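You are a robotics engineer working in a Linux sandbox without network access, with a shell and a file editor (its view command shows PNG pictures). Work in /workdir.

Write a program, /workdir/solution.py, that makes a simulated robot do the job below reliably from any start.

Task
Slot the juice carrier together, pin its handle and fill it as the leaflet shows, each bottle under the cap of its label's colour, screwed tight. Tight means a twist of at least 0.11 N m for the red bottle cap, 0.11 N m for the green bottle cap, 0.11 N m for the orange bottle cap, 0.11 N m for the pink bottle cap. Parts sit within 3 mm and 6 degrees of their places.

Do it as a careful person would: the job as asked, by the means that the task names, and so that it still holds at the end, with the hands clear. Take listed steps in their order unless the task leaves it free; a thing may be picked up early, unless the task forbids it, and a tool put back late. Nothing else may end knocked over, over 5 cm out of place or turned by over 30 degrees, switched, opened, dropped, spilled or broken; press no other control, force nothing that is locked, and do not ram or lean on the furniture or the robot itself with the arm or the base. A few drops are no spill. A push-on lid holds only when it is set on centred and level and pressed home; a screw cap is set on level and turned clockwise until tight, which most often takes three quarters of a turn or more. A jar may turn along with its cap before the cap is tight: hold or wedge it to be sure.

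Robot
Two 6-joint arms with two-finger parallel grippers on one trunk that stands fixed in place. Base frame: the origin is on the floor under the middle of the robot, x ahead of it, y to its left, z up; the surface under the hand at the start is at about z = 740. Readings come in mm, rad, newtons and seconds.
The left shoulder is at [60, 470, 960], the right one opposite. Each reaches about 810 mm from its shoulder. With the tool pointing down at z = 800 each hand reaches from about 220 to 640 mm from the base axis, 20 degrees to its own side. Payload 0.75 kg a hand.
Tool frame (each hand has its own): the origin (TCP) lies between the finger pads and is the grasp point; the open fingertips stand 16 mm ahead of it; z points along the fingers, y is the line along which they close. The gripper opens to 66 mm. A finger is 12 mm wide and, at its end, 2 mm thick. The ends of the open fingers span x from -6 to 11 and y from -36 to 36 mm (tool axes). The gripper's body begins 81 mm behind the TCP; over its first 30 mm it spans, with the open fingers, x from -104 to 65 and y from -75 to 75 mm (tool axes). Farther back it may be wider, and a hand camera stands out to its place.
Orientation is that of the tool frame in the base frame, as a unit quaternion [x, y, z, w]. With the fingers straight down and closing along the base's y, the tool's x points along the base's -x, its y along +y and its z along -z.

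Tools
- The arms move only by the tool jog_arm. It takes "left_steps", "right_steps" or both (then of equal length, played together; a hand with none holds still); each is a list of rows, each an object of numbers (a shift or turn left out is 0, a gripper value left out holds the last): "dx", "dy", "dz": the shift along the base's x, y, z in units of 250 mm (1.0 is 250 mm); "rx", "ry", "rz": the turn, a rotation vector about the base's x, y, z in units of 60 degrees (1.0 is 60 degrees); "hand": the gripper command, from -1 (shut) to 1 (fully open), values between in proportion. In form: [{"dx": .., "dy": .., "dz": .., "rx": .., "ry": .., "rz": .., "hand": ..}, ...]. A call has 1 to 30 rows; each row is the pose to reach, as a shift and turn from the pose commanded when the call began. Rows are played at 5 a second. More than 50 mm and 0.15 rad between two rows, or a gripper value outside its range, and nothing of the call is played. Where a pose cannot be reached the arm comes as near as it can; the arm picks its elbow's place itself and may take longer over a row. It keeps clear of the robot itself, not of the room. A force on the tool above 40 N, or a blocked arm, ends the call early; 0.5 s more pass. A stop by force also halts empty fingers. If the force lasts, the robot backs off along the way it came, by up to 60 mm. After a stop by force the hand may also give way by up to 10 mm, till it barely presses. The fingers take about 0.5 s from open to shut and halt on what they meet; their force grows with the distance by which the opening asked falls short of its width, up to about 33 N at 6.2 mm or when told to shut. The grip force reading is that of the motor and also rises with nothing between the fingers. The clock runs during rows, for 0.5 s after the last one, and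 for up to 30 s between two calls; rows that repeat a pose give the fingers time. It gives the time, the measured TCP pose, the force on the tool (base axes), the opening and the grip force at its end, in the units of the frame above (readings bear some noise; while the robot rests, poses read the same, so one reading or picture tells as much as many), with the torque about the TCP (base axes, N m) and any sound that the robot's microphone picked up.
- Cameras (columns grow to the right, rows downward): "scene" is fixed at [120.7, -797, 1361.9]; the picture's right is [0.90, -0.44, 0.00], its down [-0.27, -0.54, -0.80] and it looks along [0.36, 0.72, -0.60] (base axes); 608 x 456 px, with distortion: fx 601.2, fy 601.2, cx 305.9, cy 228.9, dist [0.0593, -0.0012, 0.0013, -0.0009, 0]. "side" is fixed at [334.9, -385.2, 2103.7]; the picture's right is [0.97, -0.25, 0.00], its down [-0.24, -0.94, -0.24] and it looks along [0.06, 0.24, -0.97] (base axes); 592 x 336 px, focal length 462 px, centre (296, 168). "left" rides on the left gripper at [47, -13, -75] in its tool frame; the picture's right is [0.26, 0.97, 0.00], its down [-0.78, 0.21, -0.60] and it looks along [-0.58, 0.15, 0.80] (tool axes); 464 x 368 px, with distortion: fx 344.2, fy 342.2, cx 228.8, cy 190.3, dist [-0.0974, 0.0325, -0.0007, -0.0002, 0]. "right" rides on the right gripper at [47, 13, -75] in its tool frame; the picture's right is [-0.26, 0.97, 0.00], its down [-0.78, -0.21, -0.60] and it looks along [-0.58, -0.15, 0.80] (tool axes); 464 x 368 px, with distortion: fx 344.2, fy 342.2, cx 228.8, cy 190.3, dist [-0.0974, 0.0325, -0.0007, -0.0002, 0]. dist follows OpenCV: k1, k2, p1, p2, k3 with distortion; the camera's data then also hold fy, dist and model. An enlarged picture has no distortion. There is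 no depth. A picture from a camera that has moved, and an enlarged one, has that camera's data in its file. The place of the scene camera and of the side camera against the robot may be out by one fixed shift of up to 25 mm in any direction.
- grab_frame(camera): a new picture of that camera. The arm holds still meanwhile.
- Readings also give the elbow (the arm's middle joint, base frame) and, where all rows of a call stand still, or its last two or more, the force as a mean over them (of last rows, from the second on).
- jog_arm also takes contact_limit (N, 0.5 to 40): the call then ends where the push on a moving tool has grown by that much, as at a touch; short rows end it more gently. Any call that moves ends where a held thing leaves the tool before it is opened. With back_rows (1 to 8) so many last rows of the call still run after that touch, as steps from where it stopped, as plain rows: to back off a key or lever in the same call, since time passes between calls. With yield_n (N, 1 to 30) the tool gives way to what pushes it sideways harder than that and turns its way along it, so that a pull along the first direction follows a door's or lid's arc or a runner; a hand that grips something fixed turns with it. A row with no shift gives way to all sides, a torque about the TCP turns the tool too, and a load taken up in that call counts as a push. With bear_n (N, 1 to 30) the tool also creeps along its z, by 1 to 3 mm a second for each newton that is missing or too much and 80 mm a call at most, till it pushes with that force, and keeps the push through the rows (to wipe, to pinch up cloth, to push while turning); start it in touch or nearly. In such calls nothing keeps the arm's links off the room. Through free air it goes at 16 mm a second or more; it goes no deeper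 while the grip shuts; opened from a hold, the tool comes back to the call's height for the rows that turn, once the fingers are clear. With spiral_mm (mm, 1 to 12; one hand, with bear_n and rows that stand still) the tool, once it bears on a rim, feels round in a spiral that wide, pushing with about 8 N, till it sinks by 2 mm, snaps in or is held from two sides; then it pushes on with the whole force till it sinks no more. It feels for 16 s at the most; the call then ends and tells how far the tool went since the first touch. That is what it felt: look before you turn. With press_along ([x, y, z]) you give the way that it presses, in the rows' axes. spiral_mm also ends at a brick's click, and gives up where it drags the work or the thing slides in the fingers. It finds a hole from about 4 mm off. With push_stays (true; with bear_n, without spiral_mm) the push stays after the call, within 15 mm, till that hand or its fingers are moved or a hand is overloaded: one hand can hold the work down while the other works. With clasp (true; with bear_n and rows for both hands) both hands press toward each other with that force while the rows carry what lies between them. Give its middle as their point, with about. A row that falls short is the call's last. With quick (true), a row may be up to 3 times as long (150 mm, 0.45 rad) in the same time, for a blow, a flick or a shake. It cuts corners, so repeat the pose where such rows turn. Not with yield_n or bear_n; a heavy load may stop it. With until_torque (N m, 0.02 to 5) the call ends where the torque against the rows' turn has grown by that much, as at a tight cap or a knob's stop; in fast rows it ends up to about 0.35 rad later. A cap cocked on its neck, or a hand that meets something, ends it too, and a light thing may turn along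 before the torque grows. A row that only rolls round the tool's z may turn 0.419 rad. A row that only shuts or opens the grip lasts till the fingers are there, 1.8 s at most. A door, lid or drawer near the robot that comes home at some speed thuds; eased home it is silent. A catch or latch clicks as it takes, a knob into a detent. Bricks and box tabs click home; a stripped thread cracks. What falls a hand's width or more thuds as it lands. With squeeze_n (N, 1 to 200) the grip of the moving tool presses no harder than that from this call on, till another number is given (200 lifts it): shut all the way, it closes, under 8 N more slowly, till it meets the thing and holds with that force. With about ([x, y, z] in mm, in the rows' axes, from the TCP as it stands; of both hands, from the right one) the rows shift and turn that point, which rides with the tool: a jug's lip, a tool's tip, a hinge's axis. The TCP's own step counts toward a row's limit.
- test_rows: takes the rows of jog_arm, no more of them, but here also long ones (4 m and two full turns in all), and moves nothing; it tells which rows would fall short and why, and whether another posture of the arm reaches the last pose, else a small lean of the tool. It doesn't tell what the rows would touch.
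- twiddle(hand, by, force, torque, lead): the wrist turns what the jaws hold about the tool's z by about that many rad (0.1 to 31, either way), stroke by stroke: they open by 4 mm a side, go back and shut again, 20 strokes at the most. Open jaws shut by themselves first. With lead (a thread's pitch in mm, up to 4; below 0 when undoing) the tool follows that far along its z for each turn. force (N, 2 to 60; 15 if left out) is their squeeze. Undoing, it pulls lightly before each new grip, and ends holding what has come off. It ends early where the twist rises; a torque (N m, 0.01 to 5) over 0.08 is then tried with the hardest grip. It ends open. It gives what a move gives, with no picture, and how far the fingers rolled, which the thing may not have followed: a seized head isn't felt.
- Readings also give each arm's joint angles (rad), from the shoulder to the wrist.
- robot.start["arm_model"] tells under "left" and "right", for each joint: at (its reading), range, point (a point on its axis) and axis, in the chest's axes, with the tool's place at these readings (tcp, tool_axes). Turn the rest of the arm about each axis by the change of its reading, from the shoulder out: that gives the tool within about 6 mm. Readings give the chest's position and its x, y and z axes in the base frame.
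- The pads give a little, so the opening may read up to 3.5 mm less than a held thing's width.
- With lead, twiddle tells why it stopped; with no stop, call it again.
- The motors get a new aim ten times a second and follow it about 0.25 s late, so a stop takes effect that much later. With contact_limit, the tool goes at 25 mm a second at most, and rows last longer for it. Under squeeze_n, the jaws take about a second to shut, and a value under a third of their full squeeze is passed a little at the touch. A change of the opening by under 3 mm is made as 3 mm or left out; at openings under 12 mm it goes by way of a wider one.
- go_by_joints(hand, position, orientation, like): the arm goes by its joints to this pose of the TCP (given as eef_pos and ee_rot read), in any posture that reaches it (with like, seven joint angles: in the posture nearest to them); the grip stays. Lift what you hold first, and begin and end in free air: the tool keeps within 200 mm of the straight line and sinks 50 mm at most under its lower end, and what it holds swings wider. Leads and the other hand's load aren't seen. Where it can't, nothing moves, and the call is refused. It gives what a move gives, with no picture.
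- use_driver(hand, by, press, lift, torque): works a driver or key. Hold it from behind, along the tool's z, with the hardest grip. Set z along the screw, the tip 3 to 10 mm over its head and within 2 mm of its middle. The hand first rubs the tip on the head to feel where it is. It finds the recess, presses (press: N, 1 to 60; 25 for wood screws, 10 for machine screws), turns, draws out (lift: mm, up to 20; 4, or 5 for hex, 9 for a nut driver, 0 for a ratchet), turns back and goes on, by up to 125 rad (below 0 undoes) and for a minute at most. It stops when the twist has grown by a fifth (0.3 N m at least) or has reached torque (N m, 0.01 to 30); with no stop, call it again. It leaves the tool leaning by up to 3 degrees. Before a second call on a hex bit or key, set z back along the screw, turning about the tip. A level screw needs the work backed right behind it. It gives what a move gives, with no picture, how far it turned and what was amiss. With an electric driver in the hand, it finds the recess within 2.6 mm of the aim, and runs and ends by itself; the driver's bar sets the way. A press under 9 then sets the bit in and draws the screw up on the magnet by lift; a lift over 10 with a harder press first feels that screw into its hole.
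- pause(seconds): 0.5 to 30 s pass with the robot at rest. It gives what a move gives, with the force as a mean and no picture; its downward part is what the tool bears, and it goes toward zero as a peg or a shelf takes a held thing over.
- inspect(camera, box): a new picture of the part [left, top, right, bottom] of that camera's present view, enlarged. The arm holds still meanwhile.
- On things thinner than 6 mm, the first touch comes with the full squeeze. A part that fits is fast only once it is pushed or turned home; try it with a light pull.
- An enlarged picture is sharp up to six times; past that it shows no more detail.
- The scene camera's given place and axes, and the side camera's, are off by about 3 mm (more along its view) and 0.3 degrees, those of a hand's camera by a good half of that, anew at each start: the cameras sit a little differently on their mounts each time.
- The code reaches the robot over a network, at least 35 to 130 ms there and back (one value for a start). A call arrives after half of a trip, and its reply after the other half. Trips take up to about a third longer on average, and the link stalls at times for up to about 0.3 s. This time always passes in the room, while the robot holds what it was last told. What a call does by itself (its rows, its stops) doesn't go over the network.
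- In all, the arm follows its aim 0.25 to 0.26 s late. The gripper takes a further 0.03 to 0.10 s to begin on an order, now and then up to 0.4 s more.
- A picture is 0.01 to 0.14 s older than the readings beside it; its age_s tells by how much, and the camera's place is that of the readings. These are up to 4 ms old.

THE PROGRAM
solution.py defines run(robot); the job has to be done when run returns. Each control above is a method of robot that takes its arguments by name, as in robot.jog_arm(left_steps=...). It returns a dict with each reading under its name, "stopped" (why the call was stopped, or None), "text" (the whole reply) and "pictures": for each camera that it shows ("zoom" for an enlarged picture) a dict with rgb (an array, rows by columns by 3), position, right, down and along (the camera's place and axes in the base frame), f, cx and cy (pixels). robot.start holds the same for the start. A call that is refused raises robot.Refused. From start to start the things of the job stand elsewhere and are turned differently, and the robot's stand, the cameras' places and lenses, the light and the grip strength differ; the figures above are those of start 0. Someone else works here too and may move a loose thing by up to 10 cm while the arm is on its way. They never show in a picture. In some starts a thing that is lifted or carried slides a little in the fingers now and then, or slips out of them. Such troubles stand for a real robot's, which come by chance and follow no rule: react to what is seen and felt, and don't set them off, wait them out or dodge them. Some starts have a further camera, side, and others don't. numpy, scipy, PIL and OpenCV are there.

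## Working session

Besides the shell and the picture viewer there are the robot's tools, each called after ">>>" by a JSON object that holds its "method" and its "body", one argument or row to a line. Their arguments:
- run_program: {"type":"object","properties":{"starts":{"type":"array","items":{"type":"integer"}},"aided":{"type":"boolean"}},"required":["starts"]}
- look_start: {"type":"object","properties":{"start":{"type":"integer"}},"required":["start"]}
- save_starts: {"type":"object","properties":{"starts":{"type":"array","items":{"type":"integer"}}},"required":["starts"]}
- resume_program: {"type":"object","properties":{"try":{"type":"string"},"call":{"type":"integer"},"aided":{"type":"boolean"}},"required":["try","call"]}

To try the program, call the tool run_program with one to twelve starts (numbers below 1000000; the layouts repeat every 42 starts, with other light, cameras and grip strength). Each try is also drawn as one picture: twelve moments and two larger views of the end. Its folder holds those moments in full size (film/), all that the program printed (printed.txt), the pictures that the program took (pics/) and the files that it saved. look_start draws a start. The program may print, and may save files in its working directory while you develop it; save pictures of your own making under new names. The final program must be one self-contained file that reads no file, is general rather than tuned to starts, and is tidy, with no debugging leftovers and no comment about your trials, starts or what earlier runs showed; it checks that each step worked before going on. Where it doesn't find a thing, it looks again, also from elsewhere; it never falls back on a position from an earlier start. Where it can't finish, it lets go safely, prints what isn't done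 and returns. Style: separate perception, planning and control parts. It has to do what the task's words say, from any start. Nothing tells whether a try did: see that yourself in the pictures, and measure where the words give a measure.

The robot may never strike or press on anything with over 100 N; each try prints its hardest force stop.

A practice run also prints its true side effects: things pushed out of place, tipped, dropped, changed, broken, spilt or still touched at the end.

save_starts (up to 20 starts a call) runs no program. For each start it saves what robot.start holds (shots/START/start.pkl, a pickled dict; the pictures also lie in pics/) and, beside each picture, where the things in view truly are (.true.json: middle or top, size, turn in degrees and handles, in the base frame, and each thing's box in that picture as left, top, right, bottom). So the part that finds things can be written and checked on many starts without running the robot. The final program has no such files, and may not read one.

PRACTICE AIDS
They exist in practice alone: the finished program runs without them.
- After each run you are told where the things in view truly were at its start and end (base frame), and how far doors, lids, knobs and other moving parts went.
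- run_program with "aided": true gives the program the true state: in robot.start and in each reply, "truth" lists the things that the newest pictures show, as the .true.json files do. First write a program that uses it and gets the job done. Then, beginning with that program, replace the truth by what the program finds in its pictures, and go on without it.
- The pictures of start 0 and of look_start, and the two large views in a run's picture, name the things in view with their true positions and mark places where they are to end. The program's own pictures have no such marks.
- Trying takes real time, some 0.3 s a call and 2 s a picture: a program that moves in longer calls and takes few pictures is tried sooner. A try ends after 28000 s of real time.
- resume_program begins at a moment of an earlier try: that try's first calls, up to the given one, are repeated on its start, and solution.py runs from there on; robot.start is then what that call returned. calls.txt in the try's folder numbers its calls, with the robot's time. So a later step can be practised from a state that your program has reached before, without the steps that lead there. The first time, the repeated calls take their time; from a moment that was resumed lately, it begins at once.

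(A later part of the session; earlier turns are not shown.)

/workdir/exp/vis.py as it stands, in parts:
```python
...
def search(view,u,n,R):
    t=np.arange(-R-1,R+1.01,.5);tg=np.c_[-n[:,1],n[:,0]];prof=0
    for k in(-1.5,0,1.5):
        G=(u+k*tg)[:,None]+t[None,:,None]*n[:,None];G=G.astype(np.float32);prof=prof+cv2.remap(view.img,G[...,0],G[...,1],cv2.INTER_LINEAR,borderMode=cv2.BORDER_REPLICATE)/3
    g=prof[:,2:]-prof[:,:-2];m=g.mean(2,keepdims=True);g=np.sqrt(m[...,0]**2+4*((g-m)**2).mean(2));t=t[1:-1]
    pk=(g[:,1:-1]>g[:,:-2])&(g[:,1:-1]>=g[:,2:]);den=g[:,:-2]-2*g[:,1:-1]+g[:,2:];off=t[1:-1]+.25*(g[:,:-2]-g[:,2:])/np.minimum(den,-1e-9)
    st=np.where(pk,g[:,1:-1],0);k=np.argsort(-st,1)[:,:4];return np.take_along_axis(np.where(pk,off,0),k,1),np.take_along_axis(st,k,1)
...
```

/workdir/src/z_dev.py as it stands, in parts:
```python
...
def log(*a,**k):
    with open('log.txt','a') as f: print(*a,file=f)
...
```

```bash
cd /workdir; for s in 1 14 21 24 28 31; do echo "=== $s"; grep -n "== step\|TROUBLE\|relocate\|moved?\|!c" runs/029_start$s/log.txt | awk '/== step/{split($0,a," call "); sub(/.*== step /,"",a[1]); split(a[1],b," "); split(a[2],c," "); printf "[%s:%s] ", b[1], c[1]; next} {print ""; print substr($0,1,170)}' | grep -v '^$' | head -60; echo; done
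```

```text
=== 1
[0:0] [1:60] [2:134] [3:182] [4:219] [5:259] [6:302] [7:346] [8:399] [9:787] [10:883] [11:885] [12:984] [13:1034] [14:1104] [15:1152] [16:1198] 
438:TROUBLE 0 Trouble('there is no clear way for the hand') 1214 (put) (go)
443:#114 c1232 relocate floor scene+side+scene m0.00/0 [0.3 0.8 0.0 | 0.0 0.0 0.1] sd [0. 0. 0.] sure 0.94
448:TROUBLE 1 Trouble('there is no clear way for the hand') 1250 (put) (go)
453:#116 c1268 relocate floor scene+side+scene m0.00/0 [0.0 -0.1 0.0 | 0.0 0.0 -0.0] sd [0. 0. 0.] sure 0.94
458:TROUBLE 2 Trouble('there is no clear way for the hand') 1286 (put) (go)
465:#118 c1304 relocate floor scene+side+scene m0.00/0 [-0.1 0.0 0.0 | 0.0 0.0 0.0] sd [0. 0. 0.] sure 0.94
470:TROUBLE 3 Trouble('there is no clear way for the hand') 1321 (put) (go)
473:#120 c1335 relocate floor scene+side+scene m0.00/0 [0.0 -0.0 0.0 | 0.0 0.0 -0.0] sd [0. 0. 0.] sure 0.94
478:TROUBLE 4 Trouble('there is no clear way for the hand') 1349 (put) (go)

=== 14
[0:0] [1:59] [2:158] [3:198] [4:270] [5:309] [6:350] [7:407] [8:459] [9:481] [10:561] [11:584] [12:709] [13:807] [14:855] [15:899] [16:942] [17:991] [18:1134] 
416:TROUBLE 0 Trouble('the orange cap does not get tight') 1304 (tighten_cap) (tighten)
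417:#111 c1311 relocate floor scene+side+scene m0.00/0 [-0.6 1.6 0.0 | 0.0 0.0 -0.0] sd [0. 0. 0.] sure 0.93
471:TROUBLE 1 Trouble('the orange cap does not get tight') 1485 (tighten_cap) (tighten)
472:#129 c1492 relocate floor scene+side+scene m0.00/0 [0.6 2.6 0.0 | 0.0 0.0 -0.1] sd [0. 0. 0.] sure 0.93
526:TROUBLE 2 Trouble('the orange cap does not get tight') 1667 (tighten_cap) (tighten)
527:#147 c1674 relocate floor scene+side+scene m0.00/0 [-0.1 1.2 0.0 | 0.0 0.0 -0.2] sd [0. 0. 0.] sure 0.93
581:TROUBLE 3 Trouble('the orange cap does not get tight') 1846 (tighten_cap) (tighten)
582:#165 c1853 relocate floor scene+side+scene m0.00/0 [0.2 2.8 0.0 | 0.0 0.0 -0.0] sd [0. 0. 0.] sure 0.93
636:TROUBLE 4 Trouble('the orange cap does not get tight') 2027 (tighten_cap) (tighten)

=== 21
[0:0] [1:60] [2:62] [3:105] [4:145] [5:183] [6:222] [7:265] [8:312] [9:536] [10:609] [11:611] [12:725] [13:747] [14:798] [15:849] [16:895] [17:942] [18:1072] [19:1135] [20:1159] [21:1295] [22:1353] [23:1380] [24:1494] [25:1556] [26:1622] [27:1751] 
553:TROUBLE 0 Trouble('the green cap does not get tight') 1920 (tighten_cap) (tighten)
554:#148 c1927 relocate floor scene+side+scene m0.00/0 [1.8 0.4 0.0 | 0.0 0.0 -0.2] sd [0. 0. 0.] sure 0.89
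567:   !c1978 jog_arm stopped in row 5 (right hand): the torque grew by the amount asked; the commanded pose is now the measured one ['stopped in row 5 (right hand): the 
[28:1994] [29:2017] [30:2079] [31:2084] [32:2129] [33:2134] 

=== 24
[0:0] [1:60] [2:84] [3:125] 
55:moved? orange cap ['scene']
56:#8 c132 relocate orange cap scene+side+scene m0.00/0 [0.3 1.0 0.3 | 0.0 0.0 0.0] sd [0. 0. 0.] sure 0.75
[4:170] [5:208] [6:252] [7:297] [8:374] [9:418] [10:496] [11:498] [12:637] [13:689] [14:736] [15:784] [16:832] [17:882] [18:1011] 
378:TROUBLE 0 Trouble('the orange cap does not get tight') 1176 (tighten_cap) (tighten)
379:#100 c1183 relocate floor scene+side+scene m0.00/0 [-0.9 -0.3 0.0 | 0.0 0.0 -0.2] sd [0. 0. 0.] sure 0.88
395:   !c1239 jog_arm stopped in row 7 (right hand): the force on the tool passed its limit at 40 N (the readings are from after the stop); the commanded pose is now the 
433:TROUBLE 1 Trouble('the orange cap does not get tight') 1352 (tighten_cap) (tighten)
435:#118 c1360 relocate floor scene+side+scene m0.00/0 [-0.9 -0.2 0.0 | 0.0 0.0 0.0] sd [0. 0. 0.] sure 0.88
489:TROUBLE 2 Trouble('the orange cap does not get tight') 1526 (tighten_cap) (tighten)
490:#136 c1533 relocate floor scene+side+scene m0.00/0 [-0.8 0.2 0.0 | 0.0 0.0 0.0] sd [0. 0. 0.] sure 0.88
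544:TROUBLE 3 Trouble('the orange cap does not get tight') 1698 (tighten_cap) (tighten)
545:#154 c1705 relocate floor scene+side+scene m0.00/0 [-0.2 0.3 0.0 | 0.0 0.0 -0.0] sd [0. 0. 0.] sure 0.88
599:TROUBLE 4 Trouble('the orange cap does not get tight') 1872 (tighten_cap) (tighten)

=== 28
[0:0] [1:60] [2:62] [3:102] [4:140] [5:180] [6:219] [7:259] [8:305] [9:307] 
151:TROUBLE 0 Trouble('the fingers met something on their way in') 377 (squeeze) (close_in)
152:#36 c384 relocate floor scene+side+scene m0.00/0 [-0.1 0.4 0.0 | 0.0 0.0 0.0] sd [0. 0. 0.] sure 0.98
[10:429] [11:454] 
234:TROUBLE 0 Trouble('the pin does not go in') 578 (transfer) (put)
239:#58 c596 relocate floor scene+side+scene m0.00/0 [0.6 -0.7 0.0 | 0.0 0.0 -0.4] sd [0. 0. 0.] sure 0.98
[12:732] [13:929] [14:1005] [15:1086] [16:1132] [17:1180] [18:1332] 
510:TROUBLE 0 Trouble('the orange cap does not get tight') 1514 (tighten_cap) (tighten)
511:#136 c1521 relocate floor scene+side+scene m0.00/0 [-0.8 -0.4 0.0 | 0.0 0.0 -0.2] sd [0. 0. 0.] sure 0.92
565:TROUBLE 1 Trouble('the orange cap does not get tight') 1716 (tighten_cap) (tighten)
566:#154 c1723 relocate floor scene+side+scene m0.00/0 [0.4 -0.7 0.0 | 0.0 0.0 -0.2] sd [0. 0. 0.] sure 0.93
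620:TROUBLE 2 Trouble('the orange cap does not get tight') 1910 (tighten_cap) (tighten)
621:#172 c1917 relocate floor scene+side+scene m0.00/0 [0.5 -0.9 0.0 | 0.0 0.0 -0.3] sd [0. 0. 0.] sure 0.92
675:TROUBLE 3 Trouble('the orange cap does not get tight') 2112 (tighten_cap) (tighten)
676:#190 c2119 relocate floor scene+side+scene m0.00/0 [0.8 -1.5 0.0 | 0.0 0.0 -0.2] sd [0. 0. 0.] sure 0.92
730:TROUBLE 4 Trouble('the orange cap does not get tight') 2312 (tighten_cap) (tighten)

=== 31
[0:0] [1:60] [2:106] [3:150] [4:194] [5:236] [6:283] [7:332] [8:390] [9:392] [10:495] [11:497] [12:614] [13:637] [14:682] [15:731] 
254:TROUBLE 0 Trouble('the fingers met something on their way in') 740 (take) (close_in)
255:#65 c745 relocate floor scene+side+scene m0.00/0 [1.6 1.9 0.0 | 0.0 0.0 -0.0] sd [0. 0. 0.] sure 0.94
[16:791] [17:843] [18:982] [19:1043] [20:1067] [21:1219] [22:1284] [23:1329] 
400:TROUBLE 0 OutOfReach('there is no room to set the red cap down') 1331 (transfer) (berth)
401:#102 c1336 relocate floor scene+side+scene m0.00/0 [1.5 1.4 0.0 | 0.0 0.0 -0.1] sd [0. 0. 0.] sure 0.93
411:TROUBLE 1 OutOfReach('there is no room to set the red cap down') 1360 (transfer) (berth)
412:#105 c1365 relocate floor scene+side+scene m0.00/0 [0.4 1.4 0.0 | 0.0 0.0 -0.0] sd [0. 0. 0.] sure 0.94
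704:TROUBLE 2 OutOfReach('there is no room to set the red cap down') 2281 (transfer) (berth)
705:#198 c2286 relocate floor scene+side+scene m0.00/0 [-0.2 0.8 0.0 | 0.0 0.0 0.1] sd [0. 0. 0.] sure 0.91
715:TROUBLE 3 OutOfReach('there is no room to set the red cap down') 2310 (transfer) (berth)
716:#201 c2315 relocate floor scene+side+scene m0.00/0 [0.3 1.3 0.0 | 0.0 0.0 0.0] sd [0. 0. 0.] sure 0.92
732:TROUBLE 4 OutOfReach('there is no room to set the red cap down') 2358 (transfer) (berth)
```

```bash
cd /workdir && for s in 14 24 28; do echo "=== $s"; awk '/== step 18/{f=1} f' runs/029_start$s/log.txt | grep "wring\|TRUE\|cap at\|nudge" | head -26 | sed 's/  */ /g' | awk '/wring/{printf "%s", substr($0,1,75); next} {print substr($0,1,110)}'; done
```

```text
=== 14
cap at [-0.8 5. -0.6] 0.71 strokes right 2.26 22.00 45.00
 TRUE view | off [0.2 4.6] byaw -106.00 0 cap z 849.00 0 yaw 74.00 rel -180.00
nudge miss [ 1.1 0.1 -0.2] by [2.1 2.1]
 wring 839.79 0.05 0.07 None [ 1.7 -4.5 -1.4] [ 8.7 3.9 22.8] TRUE top 18.0 841.3 | off [3.8 4.6] byaw -114.00 0 cap z 849.00 0 yaw 56.00 rel 170.00
 wring 839.82 0.02 -0.05 None [ 2.7 -3.9 -0.8] [10.4 5.3 24.9] TRUE top 18.0 840.5 | off [4.6 5.2] byaw -122.00 0 cap z 849.00 0 yaw 47.00 rel 169.00
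 wring 839.73 -0.02 -0.15 None [ 1.9 -4.9 -1. ] [10.6 4.8 24.9] TRUE top 18.0 840.5 | off [4.1 2.4] byaw -136.00 0 cap z 849.00 0 yaw 33.00 rel 169.00
 wring 839.73 -0.01 -0.09 None [ 2.3 -4.4 -0.7] [10.4 5.8 23.1] TRUE top 18.0 840.4 | off [4.1 2.4] byaw -141.00 0 cap z 849.00 0 yaw 28.00 rel 169.00
 wring 839.79 0.01 -0.04 None [ 3.4 -6.8 -0.6] [10. 3.8 22.2] TRUE top 18.0 840.4 | off [4.1 2.4] byaw -147.00 0 cap z 849.00 0 yaw 22.00 rel 169.00
 wring 839.92 0.04 0.09 None [ 2.6 -3.8 -0.7] [10. 4.9 22.9] TRUE top 18.0 840.5 | off [4.1 2.4] byaw -158.00 0 cap z 849.00 0 yaw 11.00 rel 169.00
 wring 839.87 0.01 0.04 None [ 2.1 -4.1 -0.6] [ 9.7 4.8 23. ] TRUE top 18.0 840.6 | off [3.6 3.3] byaw -179.00 0 cap z 849.00 0 yaw -10.00 rel 169.00
 wring 840.07 0.00 -0.04 None [ 2.8 -5.1 -1. ] [ 5.1 1.9 22.8] TRUE top 18.0 840.6 | off [4.7 1.6] byaw 170.00 0 cap z 849.00 0 yaw -21.00 rel 169.00
 wring 839.89 -0.00 -0.07 None [ 2.5 -4.4 -1. ] [ 9.1 4.3 21.6] TRUE top 18.0 840.8 | off [5.3 0.8] byaw 158.00 0 cap z 849.00 0 yaw -33.00 rel 169.00
 wring 839.92 -0.00 -0.08 None [ 2.4 -5.2 -0.8] [ 8.1 3.5 24.2] TRUE top 18.0 840.6 | off [4.5 0.2] byaw 151.00 0 cap z 849.00 0 yaw -42.00 rel 167.00
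 wring 839.82 -0.03 -0.13 None [ 2.8 -4.5 -0.9] [ 9.7 4.1 23.8] TRUE top 18.0 840.6 | off [4.5 0.2] byaw 146.00 0 cap z 849.00 0 yaw -47.00 rel 167.00
 wring 839.97 -0.01 0.00 None [ 1.5 -4.2 -0.8] [10.1 4.2 23.3]=== 24
cap at [-2.4 -1.2 -1.1] 4.56 strokes right 2.57 28.00 40.00
 TRUE view | off [ 3.1 -1.1] byaw 3.00 0 cap z 849.00 0 yaw -38.00 rel -41.00
nudge miss [-0.8 0.4 -0.9] by [-3.3 3.7]
 wring 840.76 -0.04 0.06 None [-2.6 1.4 -0.9] [-3.8 -9.7 26.7] TRUE top 18.0 841.5 | off [4.9 3.6] byaw -7.00 0 cap z 849.00 0 yaw -59.00 rel -52.00
 wring 840.74 0.04 0.09 None [-2.6 1.9 -0.6] [-4.2 -9.4 26.2] TRUE top 18.0 841.5 | off [4.6 2.2] byaw -23.00 0 cap z 849.00 0 yaw -75.00 rel -52.00
 wring 840.71 -0.05 -0.09 None [-5.5 4. -1. ] [-4.9 -9.7 27.8] TRUE top 18.0 841.4 | off [4.6 2.2] byaw -28.00 0 cap z 849.00 0 yaw -79.00 rel -51.00
 wring 840.54 -0.05 -0.10 None [-4.2 3.1 -1. ] [-3.7 -9.4 28.9] TRUE top 18.0 841.4 | off [4.3 0.8] byaw -36.00 0 cap z 849.00 0 yaw -89.00 rel -53.00
 wring 840.60 -0.00 0.07 None [-3.3 2.5 -0.5] [-3.2 -9. 26.9] TRUE top 18.0 841.2 | off [4.3 0.8] byaw -53.00 0 cap z 848.00 0 yaw -110.00 rel -57.00
 wring 840.60 -0.07 -0.12 None [-2. 2.4 -0.8] [-5.1 -9.8 27.3] TRUE top 18.0 841.3 | off [ 4.8 -0. ] byaw -72.00 0 cap z 848.00 0 yaw -130.00 rel -58.00
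 wring 840.99 0.04 0.14 None [-0.8 0.2 -0.7] [-2.2 -8. 26.9] TRUE top 18.0 841.3 | off [ 3.9 -4.2] byaw -93.00 0 cap z 848.00 0 yaw -151.00 rel -58.00
 wring 840.70 -0.07 -0.12 None [-4.1 2.8 -1.2] [-4.6 -9. 26.5] TRUE top 18.0 841.7 | off [ 4.5 -5. ] byaw -103.00 0 cap z 848.00 0 yaw -161.00 rel -58.00
 wring 840.68 -0.05 -0.12 None [-4.4 5.8 -0.9] [-5.8 -9.3 28. ] TRUE top 18.0 841.4 | off [ 4.5 -5. ] byaw -108.00 0 cap z 848.00 0 yaw -165.00 rel -57.00
 wring 840.64 0.02 -0.01 None [-4.1 5. -0.9] [ -5.3 -10.1 26.7] TRUE top 18.0 841.4 | off [ 4.5 -5. ] byaw -114.00 0 cap z 848.00 0 yaw -171.00 rel -57.00
 wring 840.51 -0.06 0.24 None [-2.8 2.2 -1. ] [-3.9 -9.6 28.5] TRUE top 18.0 841.3 | off [ 4.5 -5. ] byaw -138.00 0 cap z 848.00 0 yaw 164.00 rel -58.00
 wring 840.65 -0.06 -0.11 None [-5. 5.3 -0.8] [ -6.6 -11.3 28.9]=== 28
cap at [ 2.3 1.7 -0.9] 0.87 strokes left 2.25 28.00 55.00
 TRUE view | off [-2.7 0.6] byaw -60.00 0 cap z 849.00 0 yaw -23.00 rel 37.00
nudge miss [-0.2 0.4 -0.4] by [-4. 4.7]
 wring 840.26 0.01 0.01 None [ 2.8 4.4 -1. ] [-9.1 8.7 29.2] TRUE top 18.0 841.1 | off [4.7 2.9] byaw -68.00 0 cap z 849.00 0 yaw -41.00 rel 27.00
 wring 839.97 0.07 0.06 None [ 3.9 5.6 -0.8] [-8.3 7.3 28.5] TRUE top 18.0 841.0 | off [4.7 2.9] byaw -74.00 0 cap z 849.00 0 yaw -47.00 rel 27.00
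 wring 840.08 0.00 -0.01 None [ 3.3 5.5 -0.6] [-7.9 7.5 28. ] TRUE top 18.0 840.7 | off [4.7 2.9] byaw -82.00 0 cap z 849.00 0 yaw -54.00 rel 28.00
 wring 839.98 0.02 -0.01 None [ 2.5 5.2 -0.8] [-8.2 6.9 28.1] TRUE top 18.0 840.8 | off [5.6 2.4] byaw -89.00 0 cap z 849.00 0 yaw -61.00 rel 28.00
 wring 839.90 0.04 0.03 None [ 4.1 5.5 -0.5] [-9.1 8.5 28.3] TRUE top 18.0 840.7 | off [5.6 2.4] byaw -93.00 0 cap z 849.00 0 yaw -65.00 rel 28.00
 wring 840.04 -0.02 -0.04 None [ 3.6 6.2 -0.4] [-8.4 7.8 29.4] TRUE top 18.0 840.6 | off [4.7 2.9] byaw -97.00 0 cap z 849.00 0 yaw -69.00 rel 28.00
 wring 840.16 -0.01 -0.02 None [ 3.4 5.8 -0.7] [-8.6 7.7 28.8] TRUE top 18.0 840.7 | off [4.2 2.1] byaw -101.00 0 cap z 849.00 0 yaw -74.00 rel 27.00
 wring 840.15 -0.06 -0.09 None [ 2.8 4.9 -0.8] [-9.8 8.5 28.3] TRUE top 18.0 840.9 | off [5. 1.6] byaw -108.00 0 cap z 849.00 0 yaw -80.00 rel 28.00
 wring 839.86 0.06 0.06 None [ 2.9 5.2 -0.9] [-9.3 8.6 28.8] TRUE top 18.0 840.8 | off [5. 1.6] byaw -116.00 0 cap z 849.00 0 yaw -89.00 rel 27.00
 wring 840.12 0.05 0.05 None [ 2.8 4.7 -0.5] [-10.5 8.3 29.9] TRUE top 18.0 840.6 | off [5. 1.6] byaw -123.00 0 cap z 849.00 0 yaw -97.00 rel 26.00
 wring 839.89 0.02 0.02 None [ 3.1 5.3 -0.8] [-9.8 9. 29.9] TRUE top 18.0 840.8 | off [5. 1.6] byaw -131.00 0 cap z 849.00 0 yaw -105.00 rel 26.00
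 wring 840.05 0.05 0.03 None [ 3.8 5.6 -0.2] [-7.2 6.5 29.6]
```

```bash
cd /workdir && for s in 21 31; do echo "=== $s"; awk '/== step 17/{f=1} f' runs/029_start$s/log.txt | grep "wring\|TRUE\|cap at\|nudge\|== step" | sed 's/  */ /g;s/strokes.*//;s/TRUE//;s/byaw//;s/call.*//' | awk '/wring/{printf "%s %s %s", $2,$3,$4; next} /cap at/{printf "%s", $0; next} /top/{print " ",$5,$6,$7,$8,"b",$(NF-9),"rel",$NF; next} {print substr($0,1,90)}' | head -120 | paste -sd';' | fold -w 4000; done
```

```text
=== 21
== step 17 screwing the orange cap on ;cap at [-0. -1.2 3.9] 0.96   view | off [-0.2 -1.3]  22.00 0 cap z 853.00 0 yaw 59.00 rel 37.00;cap at [ 1.6 1.5 -0.4] 0.63   view | off [-1.3 0.6]  -62.00 0 cap z 849.00 0 yaw 177.00 rel -121.00;== step 18 tightening the orange cap ;cap at [ 1.5 1.5 -0.4] 0.66   view | off [-1.3 0.6]  -62.00 0 cap z 849.00 0 yaw 177.00 rel -121.00;nudge miss [ 1.3 0.6 -1.4] by [4.9 2.7];841.16 -0.01 0.17  off [5.2 4.6] -76.00 b -76.00 rel -130.00;840.99 -0.08 0.09  off [5.2 4.6] -85.00 b -85.00 rel -131.00;840.90 -0.03 0.18  off [ 5.4 -0.4] b -115.00 rel -131.00;841.08 -0.02 0.14  off [ 5.4 -0.4] b -135.00 rel -132.00;== step 19 centring the orange bottle ;cap at [-3.2 0.2 -0.4] 0.65   view | off [ 5.4 -0.4]  -135.00 0 cap z 849.00 0 yaw 93.00 rel -132.00;nudge miss [ 0.4 -0.2 -0.4] by [-2.2 -3. ];cap at [ 0.1 -0.1 -0.5] 0.36   view | off [ 1.8 -0.3]  -136.00 0 cap z 849.00 0 yaw 93.00 rel -131.00;== step 20 screwing the pink cap on ;cap at [ 2.9 -3.4 3.7] 1.18   view | off [ 0.9 -3.5]  -23.00 0;cap at [ 4.8 -2.3 0.6] 1.08   view | off [ 2.9 -4.5]  -95.00 0;== step 21 tightening the pink cap ;cap at [ 4.4 -3.7 -0.6] 2.03   view | off [ 2.9 -4.5]  -95.00 0;nudge miss [-0.5 0.1 0. ] by [ 6.9 -3.6];840.82 -0.02 0.29  off [3.8 4.6] -117.00 b   top 18.0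 842.0 | off [3.8 4.6]  -117.00 0 rel 0;840.76 0.03 0.38  off [3.8 4.6] -123.00 b   top 18.0 841.5 | off [3.8 4.6]  -123.00 0 rel 0;840.88 -0.04 0.26  off [3.8 4.6] -136.00 b   top 18.0 841.5 | off [3.8 4.6]  -136.00 0 rel 0;840.87 -0.03 0.26  off [4.6 5.2] -149.00 b   top 18.0 841.6 | off [4.6 5.2]  -149.00 0 rel 0;== step 22 centring the pink bottle ;cap at [ 4.4 4.8 -0.5] 1.67   view | off [4.6 5.2]  -149.00 0;nudge miss [-0.5 0.4 -2.3] by [-1.2 6.5];cap at [-0.8 -0.6 -0.5] 2.92   view | off [ 0. -0.4]  -148.00 0;== step 23 screwing the red cap on ;cap at [-0.1 0.5 3.2] 1.81   view | off [-0.8 -1. ]  -57.00 0 cap z 853.00 0 yaw 167.00 rel -136.00;cap at [-2.1 -0.9 -1.2] 2.00   view | off [1.7 0.7]  -141.00 0 cap z 849.00 0 yaw -78.00 rel 63.00;== step 24 tightening the red cap ;cap at [-2.3 -0.9 -1.1] 1.71   view | off [1.7 0.7]  -141.00 0 cap z 849.00 0 yaw -78.00 rel 63.00;nudge miss [-0.2 0.1 -1. ] by [-1.2 2.5];841.32 0.08 0.34  off [2.4 4.9] -160.00 b -160.00 rel 51.00;840.94 0.07 0.32  off [0.2 4.6] 169.00 b 169.00 rel 50.00;841.07 -0.09 0.11  off [-1.2 4.8] 139.00 b 139.00 rel 44.00;841.03 -0.05 0.25  off [-2.6 5.1] 103.00 b 103.00 rel 44.00;== step 25 centring the red bottle ;cap at [ 4. -5.3 -1.2] 1.69   view | off [-2.6 5.1]  103.00 0 cap z 848.00 0 yaw 147.00 rel 44.00;nudge miss [ 0.3 -0.3 -0.3] by [6.6 0.2];cap at [-1.2 -3.9 2.8] 1.17   view | off [ 1.4 -0.7]  103.00 0 cap z 848.00 0 yaw 147.00 rel 44.00;nudge miss [ 0.8 -0.1 0.5] by [ 1.9 -2.8];cap at [ 0.4 4.3 -1.1] 3.49   view | off [ 0.1 -4. ]  102.00 0 cap z 848.00 0 yaw 146.00 rel 44.00;nudge miss [-0.4 -0.1 -1.7] by [-3. 2.4];cap at [-1.3 -0.5 -1.1] 3.95   view | off [ 2.3 -0.1]  102.00 0 cap z 848.00 0 yaw 146.00 rel 44.00;== step 26 screwing the green cap on ;cap at [3.3 3.9 3.5] 1.35   view | off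 [ 3.3 -5. ]  21.00 0 cap z 853.00 0 yaw -115.00 rel -136.00;cap at [ 0.8 -0.6 -1.1] 0.85   view | off [1. 0.3]  -64.00 0 cap z 849.00 0 yaw -3.00 rel 61.00;== step 27 tightening the green cap ;cap at [ 0.8 -0.6 -1. ] 0.88   view | off [1. 0.3]  -64.00 0 cap z 849.00 0 yaw -3.00 rel 61.00;nudge miss [ 0.3 0.8 -0.2] by [-4. -0.5];840.79 -0.05 0.05  off [4.6 0.2] -79.00 b -79.00 rel 52.00;840.92 0.03 0.28  off [ 4.2 -2. b -93.00 rel 48.00;840.99 -0.09 -0.09  off [ 4.5 -3.4] b -102.00 rel 48.00;841.07 -0.08 -0.11  off [ 4.7 -4.8] b -110.00 rel 48.00;840.88 -0.03 -0.00  off [ 3.9 -4.2] b -116.00 rel 48.00;840.59 0.05 0.06  off [ 3.9 -4.2] b -120.00 rel 47.00;840.87 0.10 0.11  off [ 3.9 -4.2] b -125.00 rel 47.00;840.90 0.03 0.02  off [ 3.9 -4.2] b -132.00 rel 47.00;840.84 -0.07 -0.07  off [ 3.9 -4.2] b -140.00 rel 47.00;840.93 -0.06 -0.05  off [ 4.7 -4.8] b -147.00 rel 48.00;840.78 0.06 0.11  off [ 
3.9 -4.2] b -152.00 rel 48.00;840.84 0.12 0.14  off [ 3.9 -4.2] b -156.00 rel 47.00;840.82 0.03 0.01  off [ 3.9 -4.2] b -162.00 rel 47.00;840.89 -0.07 -0.05  off [ 3.9 -4.2] b -169.00 rel 47.00;841.01 -0.08 -0.10  off [ 3.9 -4.2] b -173.00 rel 47.00;840.83 0.07 0.07  off [ 3.9 -4.2] b -177.00 rel 47.00;cap at [ 3.4 3.9 -1.2] 0.69   view | off [ 3.9 -4.2]  -177.00 0 cap z 849.00 0 yaw -130.00 rel 47.00;nudge miss [-0.6 -0. 1. ] by [-6. 4.1];840.91 0.06 0.28  off [4.6 3.8] 170.00 b 170.00 rel 46.00;840.82 -0.06 -0.03  off [4.6 3.8] 163.00 b 163.00 rel 47.00;840.83 0.08 0.28  off [4.1 3. ] b 161.00 rel 47.00;840.73 0.06 0.08  off [4.1 3. ] b 155.00 rel 47.00;== step 28 centring the green bottle ;cap at [ 3.7 -2.4 -1.1] 1.46   view | off [4.1 3. ]  155.00 0 cap z 849.00 0 yaw -158.00 rel 47.00;nudge miss [-0.6 -0.6 -0.5] by [4.4 1.5];cap at [ 0.3 0.4 -1.3] 0.40   view | off [ 1.8 -0.3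]  155.00 0 cap z 849.00 0 yaw -158.00 rel 47.00;== step 29 checking the orange bottle ;cap at [-3. -0.1 -0.7] 0.80   view | off [ 1.8 -0.3]  -136.00 0 cap z 849.00 0 yaw 93.00 rel -131.00;nudge miss [ 0.7 -0. 0.2] by [-0.9 -2.2];cap at [ 3.4 -0.7 -0.7] 2.65   view | off [-4.6 -0.7]  -136.00 0 cap z 849.00 0 yaw 93.00 rel -131.00;nudge miss [-0.7 -0.6 0.3] by [3. 2.7];cap at [ 3.5 -1.7 -0.7] 3.39   view | off [-5.2 -1.5]  -137.00 0 cap z 849.00 0 yaw 92.00 rel -131.00;nudge miss [ 0.1 -0.3 0.4] by [3.8 2.4];cap at [-1.1 0.1 -0.8] 3.93   view | off [0.1 0.9]  -137.00 0 cap z 849.00 0 yaw 92.00 rel -131.00;== step 30 checking the pink bottle ;cap at [-0.7 -0.9 -0.8] 4.17   view | off [ 0.6 -1.3]  -149.00 0;== step 31 checking the red bottle ;cap at [-2.8 0.4 -1.9] 4.37   view | off [ 1.4 -0.7]  101.00 0 cap z 848.00 0 yaw 146.00 rel 45.00;nudge miss [ 1.8 1.3 -0.4] by [-1.8 -1. ];cap at [-2.6 0.8 -2.2] 4.61   view | off [ 1.4 -0.7]  101.00 0 cap z 848.00 0 yaw 146.00 rel 45.00;nudge miss [-0.1 -0.4 -0.9] by [-2.1 -0.9];cap at [-1.2 -0. -2.2] 4.73   view | off [0.3 1. ]  101.00 0 cap z 848.00 0 yaw 146.00 rel 45.00;== step 32 checking the green bottle ;cap at [ 0.8 -0. -1.3] 0.68   view | off [ 1.8 -0.3]  155.00 0 cap z 849.00 0 yaw -158.00 rel 47.00;== step 33 taking the hands away 
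=== 31
== step 17 screwing the orange cap on ;cap at [-0.8 0.6 3.9] 0.54   view | off [1.1 0.6]  160.00 0 cap z 853.00 0 yaw 47.00 rel -113.00;cap at [-1. 0.2 -0.3] 0.43   view | off [ 1.8 -0.1]  80.00 0 cap z 849.00 0 yaw 168.00 rel 88.00;== step 18 tightening the orange cap ;cap at [-1.1 0.1 -0.4] 0.34   view | off [ 1.8 -0.1]  80.00 0 cap z 849.00 0 yaw 168.00 rel 88.00;nudge miss [-2.2 0.7 1.2] by [ 4.1 -1.1];840.75 0.00 0.21  off [ 4.6 -0.2] b 65.00 rel 78.00;840.67 0.02 -0.03  off [ 3.8 -2.3] b 36.00 rel 77.00;840.51 0.04 0.23  off [ 4.5 -4.4] b 22.00 rel 71.00;840.77 -0.02 -0.13  off [ 4.5 -4.4] b 15.00 rel 70.00;== step 19 centring the orange bottle ;cap at [-3.5 -4. -0.6] 0.59   view | off [ 4.5 -4.4]  15.00 0 cap z 849.00 0 yaw 85.00 rel 70.00;nudge miss [-0.3 0.4 0. ] by [-0.4 -6.1];cap at [ 1.4 -1.1 -0.5] 0.23   view | off [-0.4 -2.1]  15.00 0 cap z 849.00 0 yaw 86.00 rel 71.00;== step 20 screwing the pink cap on ;cap at [-1.8 -0.6 4. ] 0.51   view | off [-2.8 -1.1]  -21.00 0;cap at [-1.5 -3.7 -0.4] 0.26   view | off [-2. -4.6]  -100.00 0;== step 21 tightening the pink cap ;cap at [-1.8 -3.8 -0.6] 0.12   view | off [-2. -4.6]  -100.00 0;nudge miss [-0.3 -0. -0.4] by [ 1.3 -9.6];841.04 -0.00 0.17  off [4.1 4.8] -116.00 b   top 18.0 841.8 | off [4.1 4.8]  -116.00 0 rel 0;840.75 -0.02 0.21  off [4.8 4.1] -120.00 b   top 18.0 841.7 | off [4.8 4.1]  -120.00 0 rel 0;840.97 0.01 0.32  off [5.5 4.8] -128.00 b   top 18.0 841.5 | off [5.5 4.8]  -128.00 0 rel 0;841.07 0.00 0.23  off [4.8 4.1] -132.00 b   top 18.0 841.7 | off [4.8 4.1]  -132.00 0 rel 0;== step 22 centring the pink bottle ;cap at [ 4.3 4.8 -0.5] 0.61   view | off [4.8 4.1]  -132.00 0;nudge miss [ 1.4 -1.2 -0.2] by [-0.2 6.4];cap at [-0.6 1.6 -0.7] 0.48   view | off [0.6 1.1]  -133.00 0;nudge miss [ 0.9 -0.7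 -0.6] by [-1.6 0.8];cap at [ 0.2 0.7 -0.5] 0.54   view | off [1.4 0.4]  -132.00 0;== step 23 screwing the red cap on 
```

```bash
cd /workdir && cat > t13.py <<'E'
import re,sys,numpy as np
rows=[]
for run,yaw in (('029_start14',-146),('029_start21',-125),('029_start24',33),('029_start28',-33),('029_start31',-164),('028_start21',-123)):
    L=open(f'runs/{run}/log.txt').read().split('\n');col=None;prev=None;w=None;out={}
    for l in L:
        m=re.search(r'== step \d+ \w+ the (\w+) (cap|bottle)',l)
        if m: col=m[1]
        if 'wring' in l:
            v=re.findall(r'\[([^\]]*)\]',l);w=(float(l.split()[3]),np.array(v[-2].split(),float))
        m=re.search(r'TRUE (\w+).*byaw (\S+)',l)
        if m:
            b=float(m[2])
            if m[1]=='top' and w:
                s=1 if col in('orange','pink') else -1;y=np.radians(yaw);back=s*np.array([-np.sin(y),np.cos(y)]);left=np.array([back[1],-back[0]])
                out.setdefault(col,[]).append((w[1][:2]@back,w[1][:2]@left,w[0],(prev-b+180)%360-180));w=None
            prev=b
    for c,r in out.items(): print(run,c,' '.join('(%.1f %.1f|%.2f|%d)'%x for x in r[:9]))
    rows+=[x for r in out.values() for x in r]
r=np.array(rows)
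for lo,hi in((-9,-2),(-2,-1),(-1,0),(0,1),(1,2),(2,3),(3,4),(4,5),(5,6),(6,12)):
    k=(r[:,0]>=lo)&(r[:,0]<hi)
    if k.any(): print(lo,hi,k.sum(),'met %.2f sd %.2f turn %.0f'%(r[k,2].mean(),r[k,2].std(),r[k,3].mean()))
E
python t13.py
```

```text
029_start14 orange (4.7 1.1|0.07|8) (4.7 -0.1|-0.05|8) (5.1 1.2|-0.15|14) (4.9 0.6|-0.09|5) (7.5 1.0|-0.04|6) (4.6 -0.0|0.09|11) (4.6 0.6|0.04|21) (5.8 0.5|-0.04|11) (5.0 0.4|-0.07|12)
029_start21 orange (2.2 0.8|0.17|14) (5.2 0.8|0.09|9) (-1.6 -0.1|0.18|30) (4.0 1.0|0.14|20)
029_start21 pink (0.5 2.7|0.29|22) (-0.8 1.0|0.38|6) (-0.3 1.5|0.26|13) (-1.5 1.4|0.26|13)
029_start21 red (1.5 0.5|0.34|19) (0.2 0.1|0.32|31) (-0.1 0.4|0.11|30) (0.2 0.6|0.25|36)
029_start21 green (1.2 -0.4|0.05|15) (1.5 -0.5|0.28|14) (4.4 -0.7|-0.09|9) (5.5 -0.4|-0.11|8) (6.5 -0.3|-0.00|6) (6.2 -0.1|0.06|4) (5.0 -0.8|0.11|5) (5.0 -0.8|0.02|7) (5.0 -0.1|-0.07|8)
029_start24 orange (2.6 -1.4|0.06|10) (3.0 -1.1|0.09|16) (6.4 -2.4|-0.09|5) (4.9 -1.8|-0.10|8) (3.9 -1.4|0.07|17) (3.1 -0.4|-0.12|19) (0.6 -0.6|0.14|21) (4.6 -1.9|-0.12|10) (7.3 -0.5|-0.12|5)
029_start28 orange (5.2 -0.0|0.01|8) (6.8 0.2|0.06|6) (6.4 -0.2|-0.01|8) (5.7 -0.7|-0.01|7) (6.8 0.4|0.03|4) (7.2 -0.4|-0.04|4) (6.7 -0.3|-0.02|4) (5.6 -0.3|-0.09|7) (5.9 -0.4|0.06|8)
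029_start31 orange (0.9 -0.8|0.21|15) (0.5 -0.6|-0.03|29) (-1.7 1.3|0.23|14) (5.1 -1.5|-0.13|7)
029_start31 pink (3.9 0.4|0.17|16) (0.6 1.1|0.21|4) (1.1 1.6|0.32|8) (1.6 1.6|0.23|4)
028_start21 orange (2.9 -0.3|0.25|15) (5.3 0.8|0.07|6) (3.7 -0.0|0.12|15) (4.0 0.6|0.15|15) (4.5 0.1|0.15|16) (-1.3 0.7|0.27|31)
028_start21 pink (0.5 2.6|0.27|5) (-0.2 3.4|0.32|24) (-3.6 1.2|0.32|18) (-2.2 1.8|0.31|14) (-2.2 1.6|0.29|16) (-1.4 1.5|0.32|14)
028_start21 red (0.5 0.8|0.28|22) (-0.0 0.5|0.30|31) (-0.6 1.1|0.23|33) (1.2 0.6|0.26|36) (-1.6 0.5|0.39|36) (0.1 0.9|0.28|29)
-9 -2 3 met 0.31 sd 0.01 turn 16
-2 -1 7 met 0.25 sd 0.09 turn 23
-1 0 12 met 0.24 sd 0.13 turn 20
0 1 12 met 0.20 sd 0.12 turn 20
1 2 18 met 0.15 sd 0.11 turn 18
2 3 13 met 0.10 sd 0.08 turn 17
3 4 23 met 0.02 sd 0.12 turn 14
4 5 41 met -0.04 sd 0.09 turn 10
5 6 76 met -0.04 sd 0.08 turn 6
6 12 92 met -0.04 sd 0.07 turn 5
```

```bash
cd /workdir; ls; wc -l src/*; cat build.py
```

```text
build.py
cal12.pkl
dbg.py
e1.py
ed.py
exp
lay.py
lay2.py
ld.py
mont.py
old
out.sh
pics
runs
shots
show.py
solution.py
src
start0
t1.py
t10.py
t11.py
t12.py
t13.py
t2.py
t3.py
t4.py
t5.py
t6.py
t7.py
t8.py
t9.py
v
x_nudge.py
   196 src/a_geometry.py
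   308 src/b_models.py
   323 src/c_vision.py
   238 src/d_find.py
   662 src/e_plan.py
   246 src/f_control.py
   487 src/g_skills.py
   455 src/h_job.py
    77 src/z_dev.py
  2992 total
"""build.py final | dev [last] [checkpoint file]"""
import sys,glob,base64,re
mode=sys.argv[1];out=''
for f in sorted(glob.glob('/workdir/src/*.py')):
    if 'z_dev' in f and mode=='final': continue
    L=open(f).read().split('\n')
    if L[0].startswith('from ') and L[0].endswith('import *'): L=['','']+L[1:]
    if mode=='final': L=[l for l in L if not l.endswith('#dbg')]
    out+='\n'.join(L).rstrip('\n')+'\n'
if mode!='final':
    out+='LAST=%s\nCHECKPOINT=%r\n'%(sys.argv[2] if len(sys.argv)>2 else 99,base64.b64encode(open(sys.argv[3],'rb').read()).decode() if len(sys.argv)>3 and sys.argv[3] else '')
if len(sys.argv)>4: out+=open(sys.argv[4]).read()
open('/workdir/solution.py','w').write(out);compile(out,'s','exec')
if len(sys.argv)>3 and sys.argv[3]:
    sys.path[:0]=['/workdir/src'];import z_dev;print('step, call:',z_dev.restore(open(sys.argv[3],'rb').read())[1:3])
```

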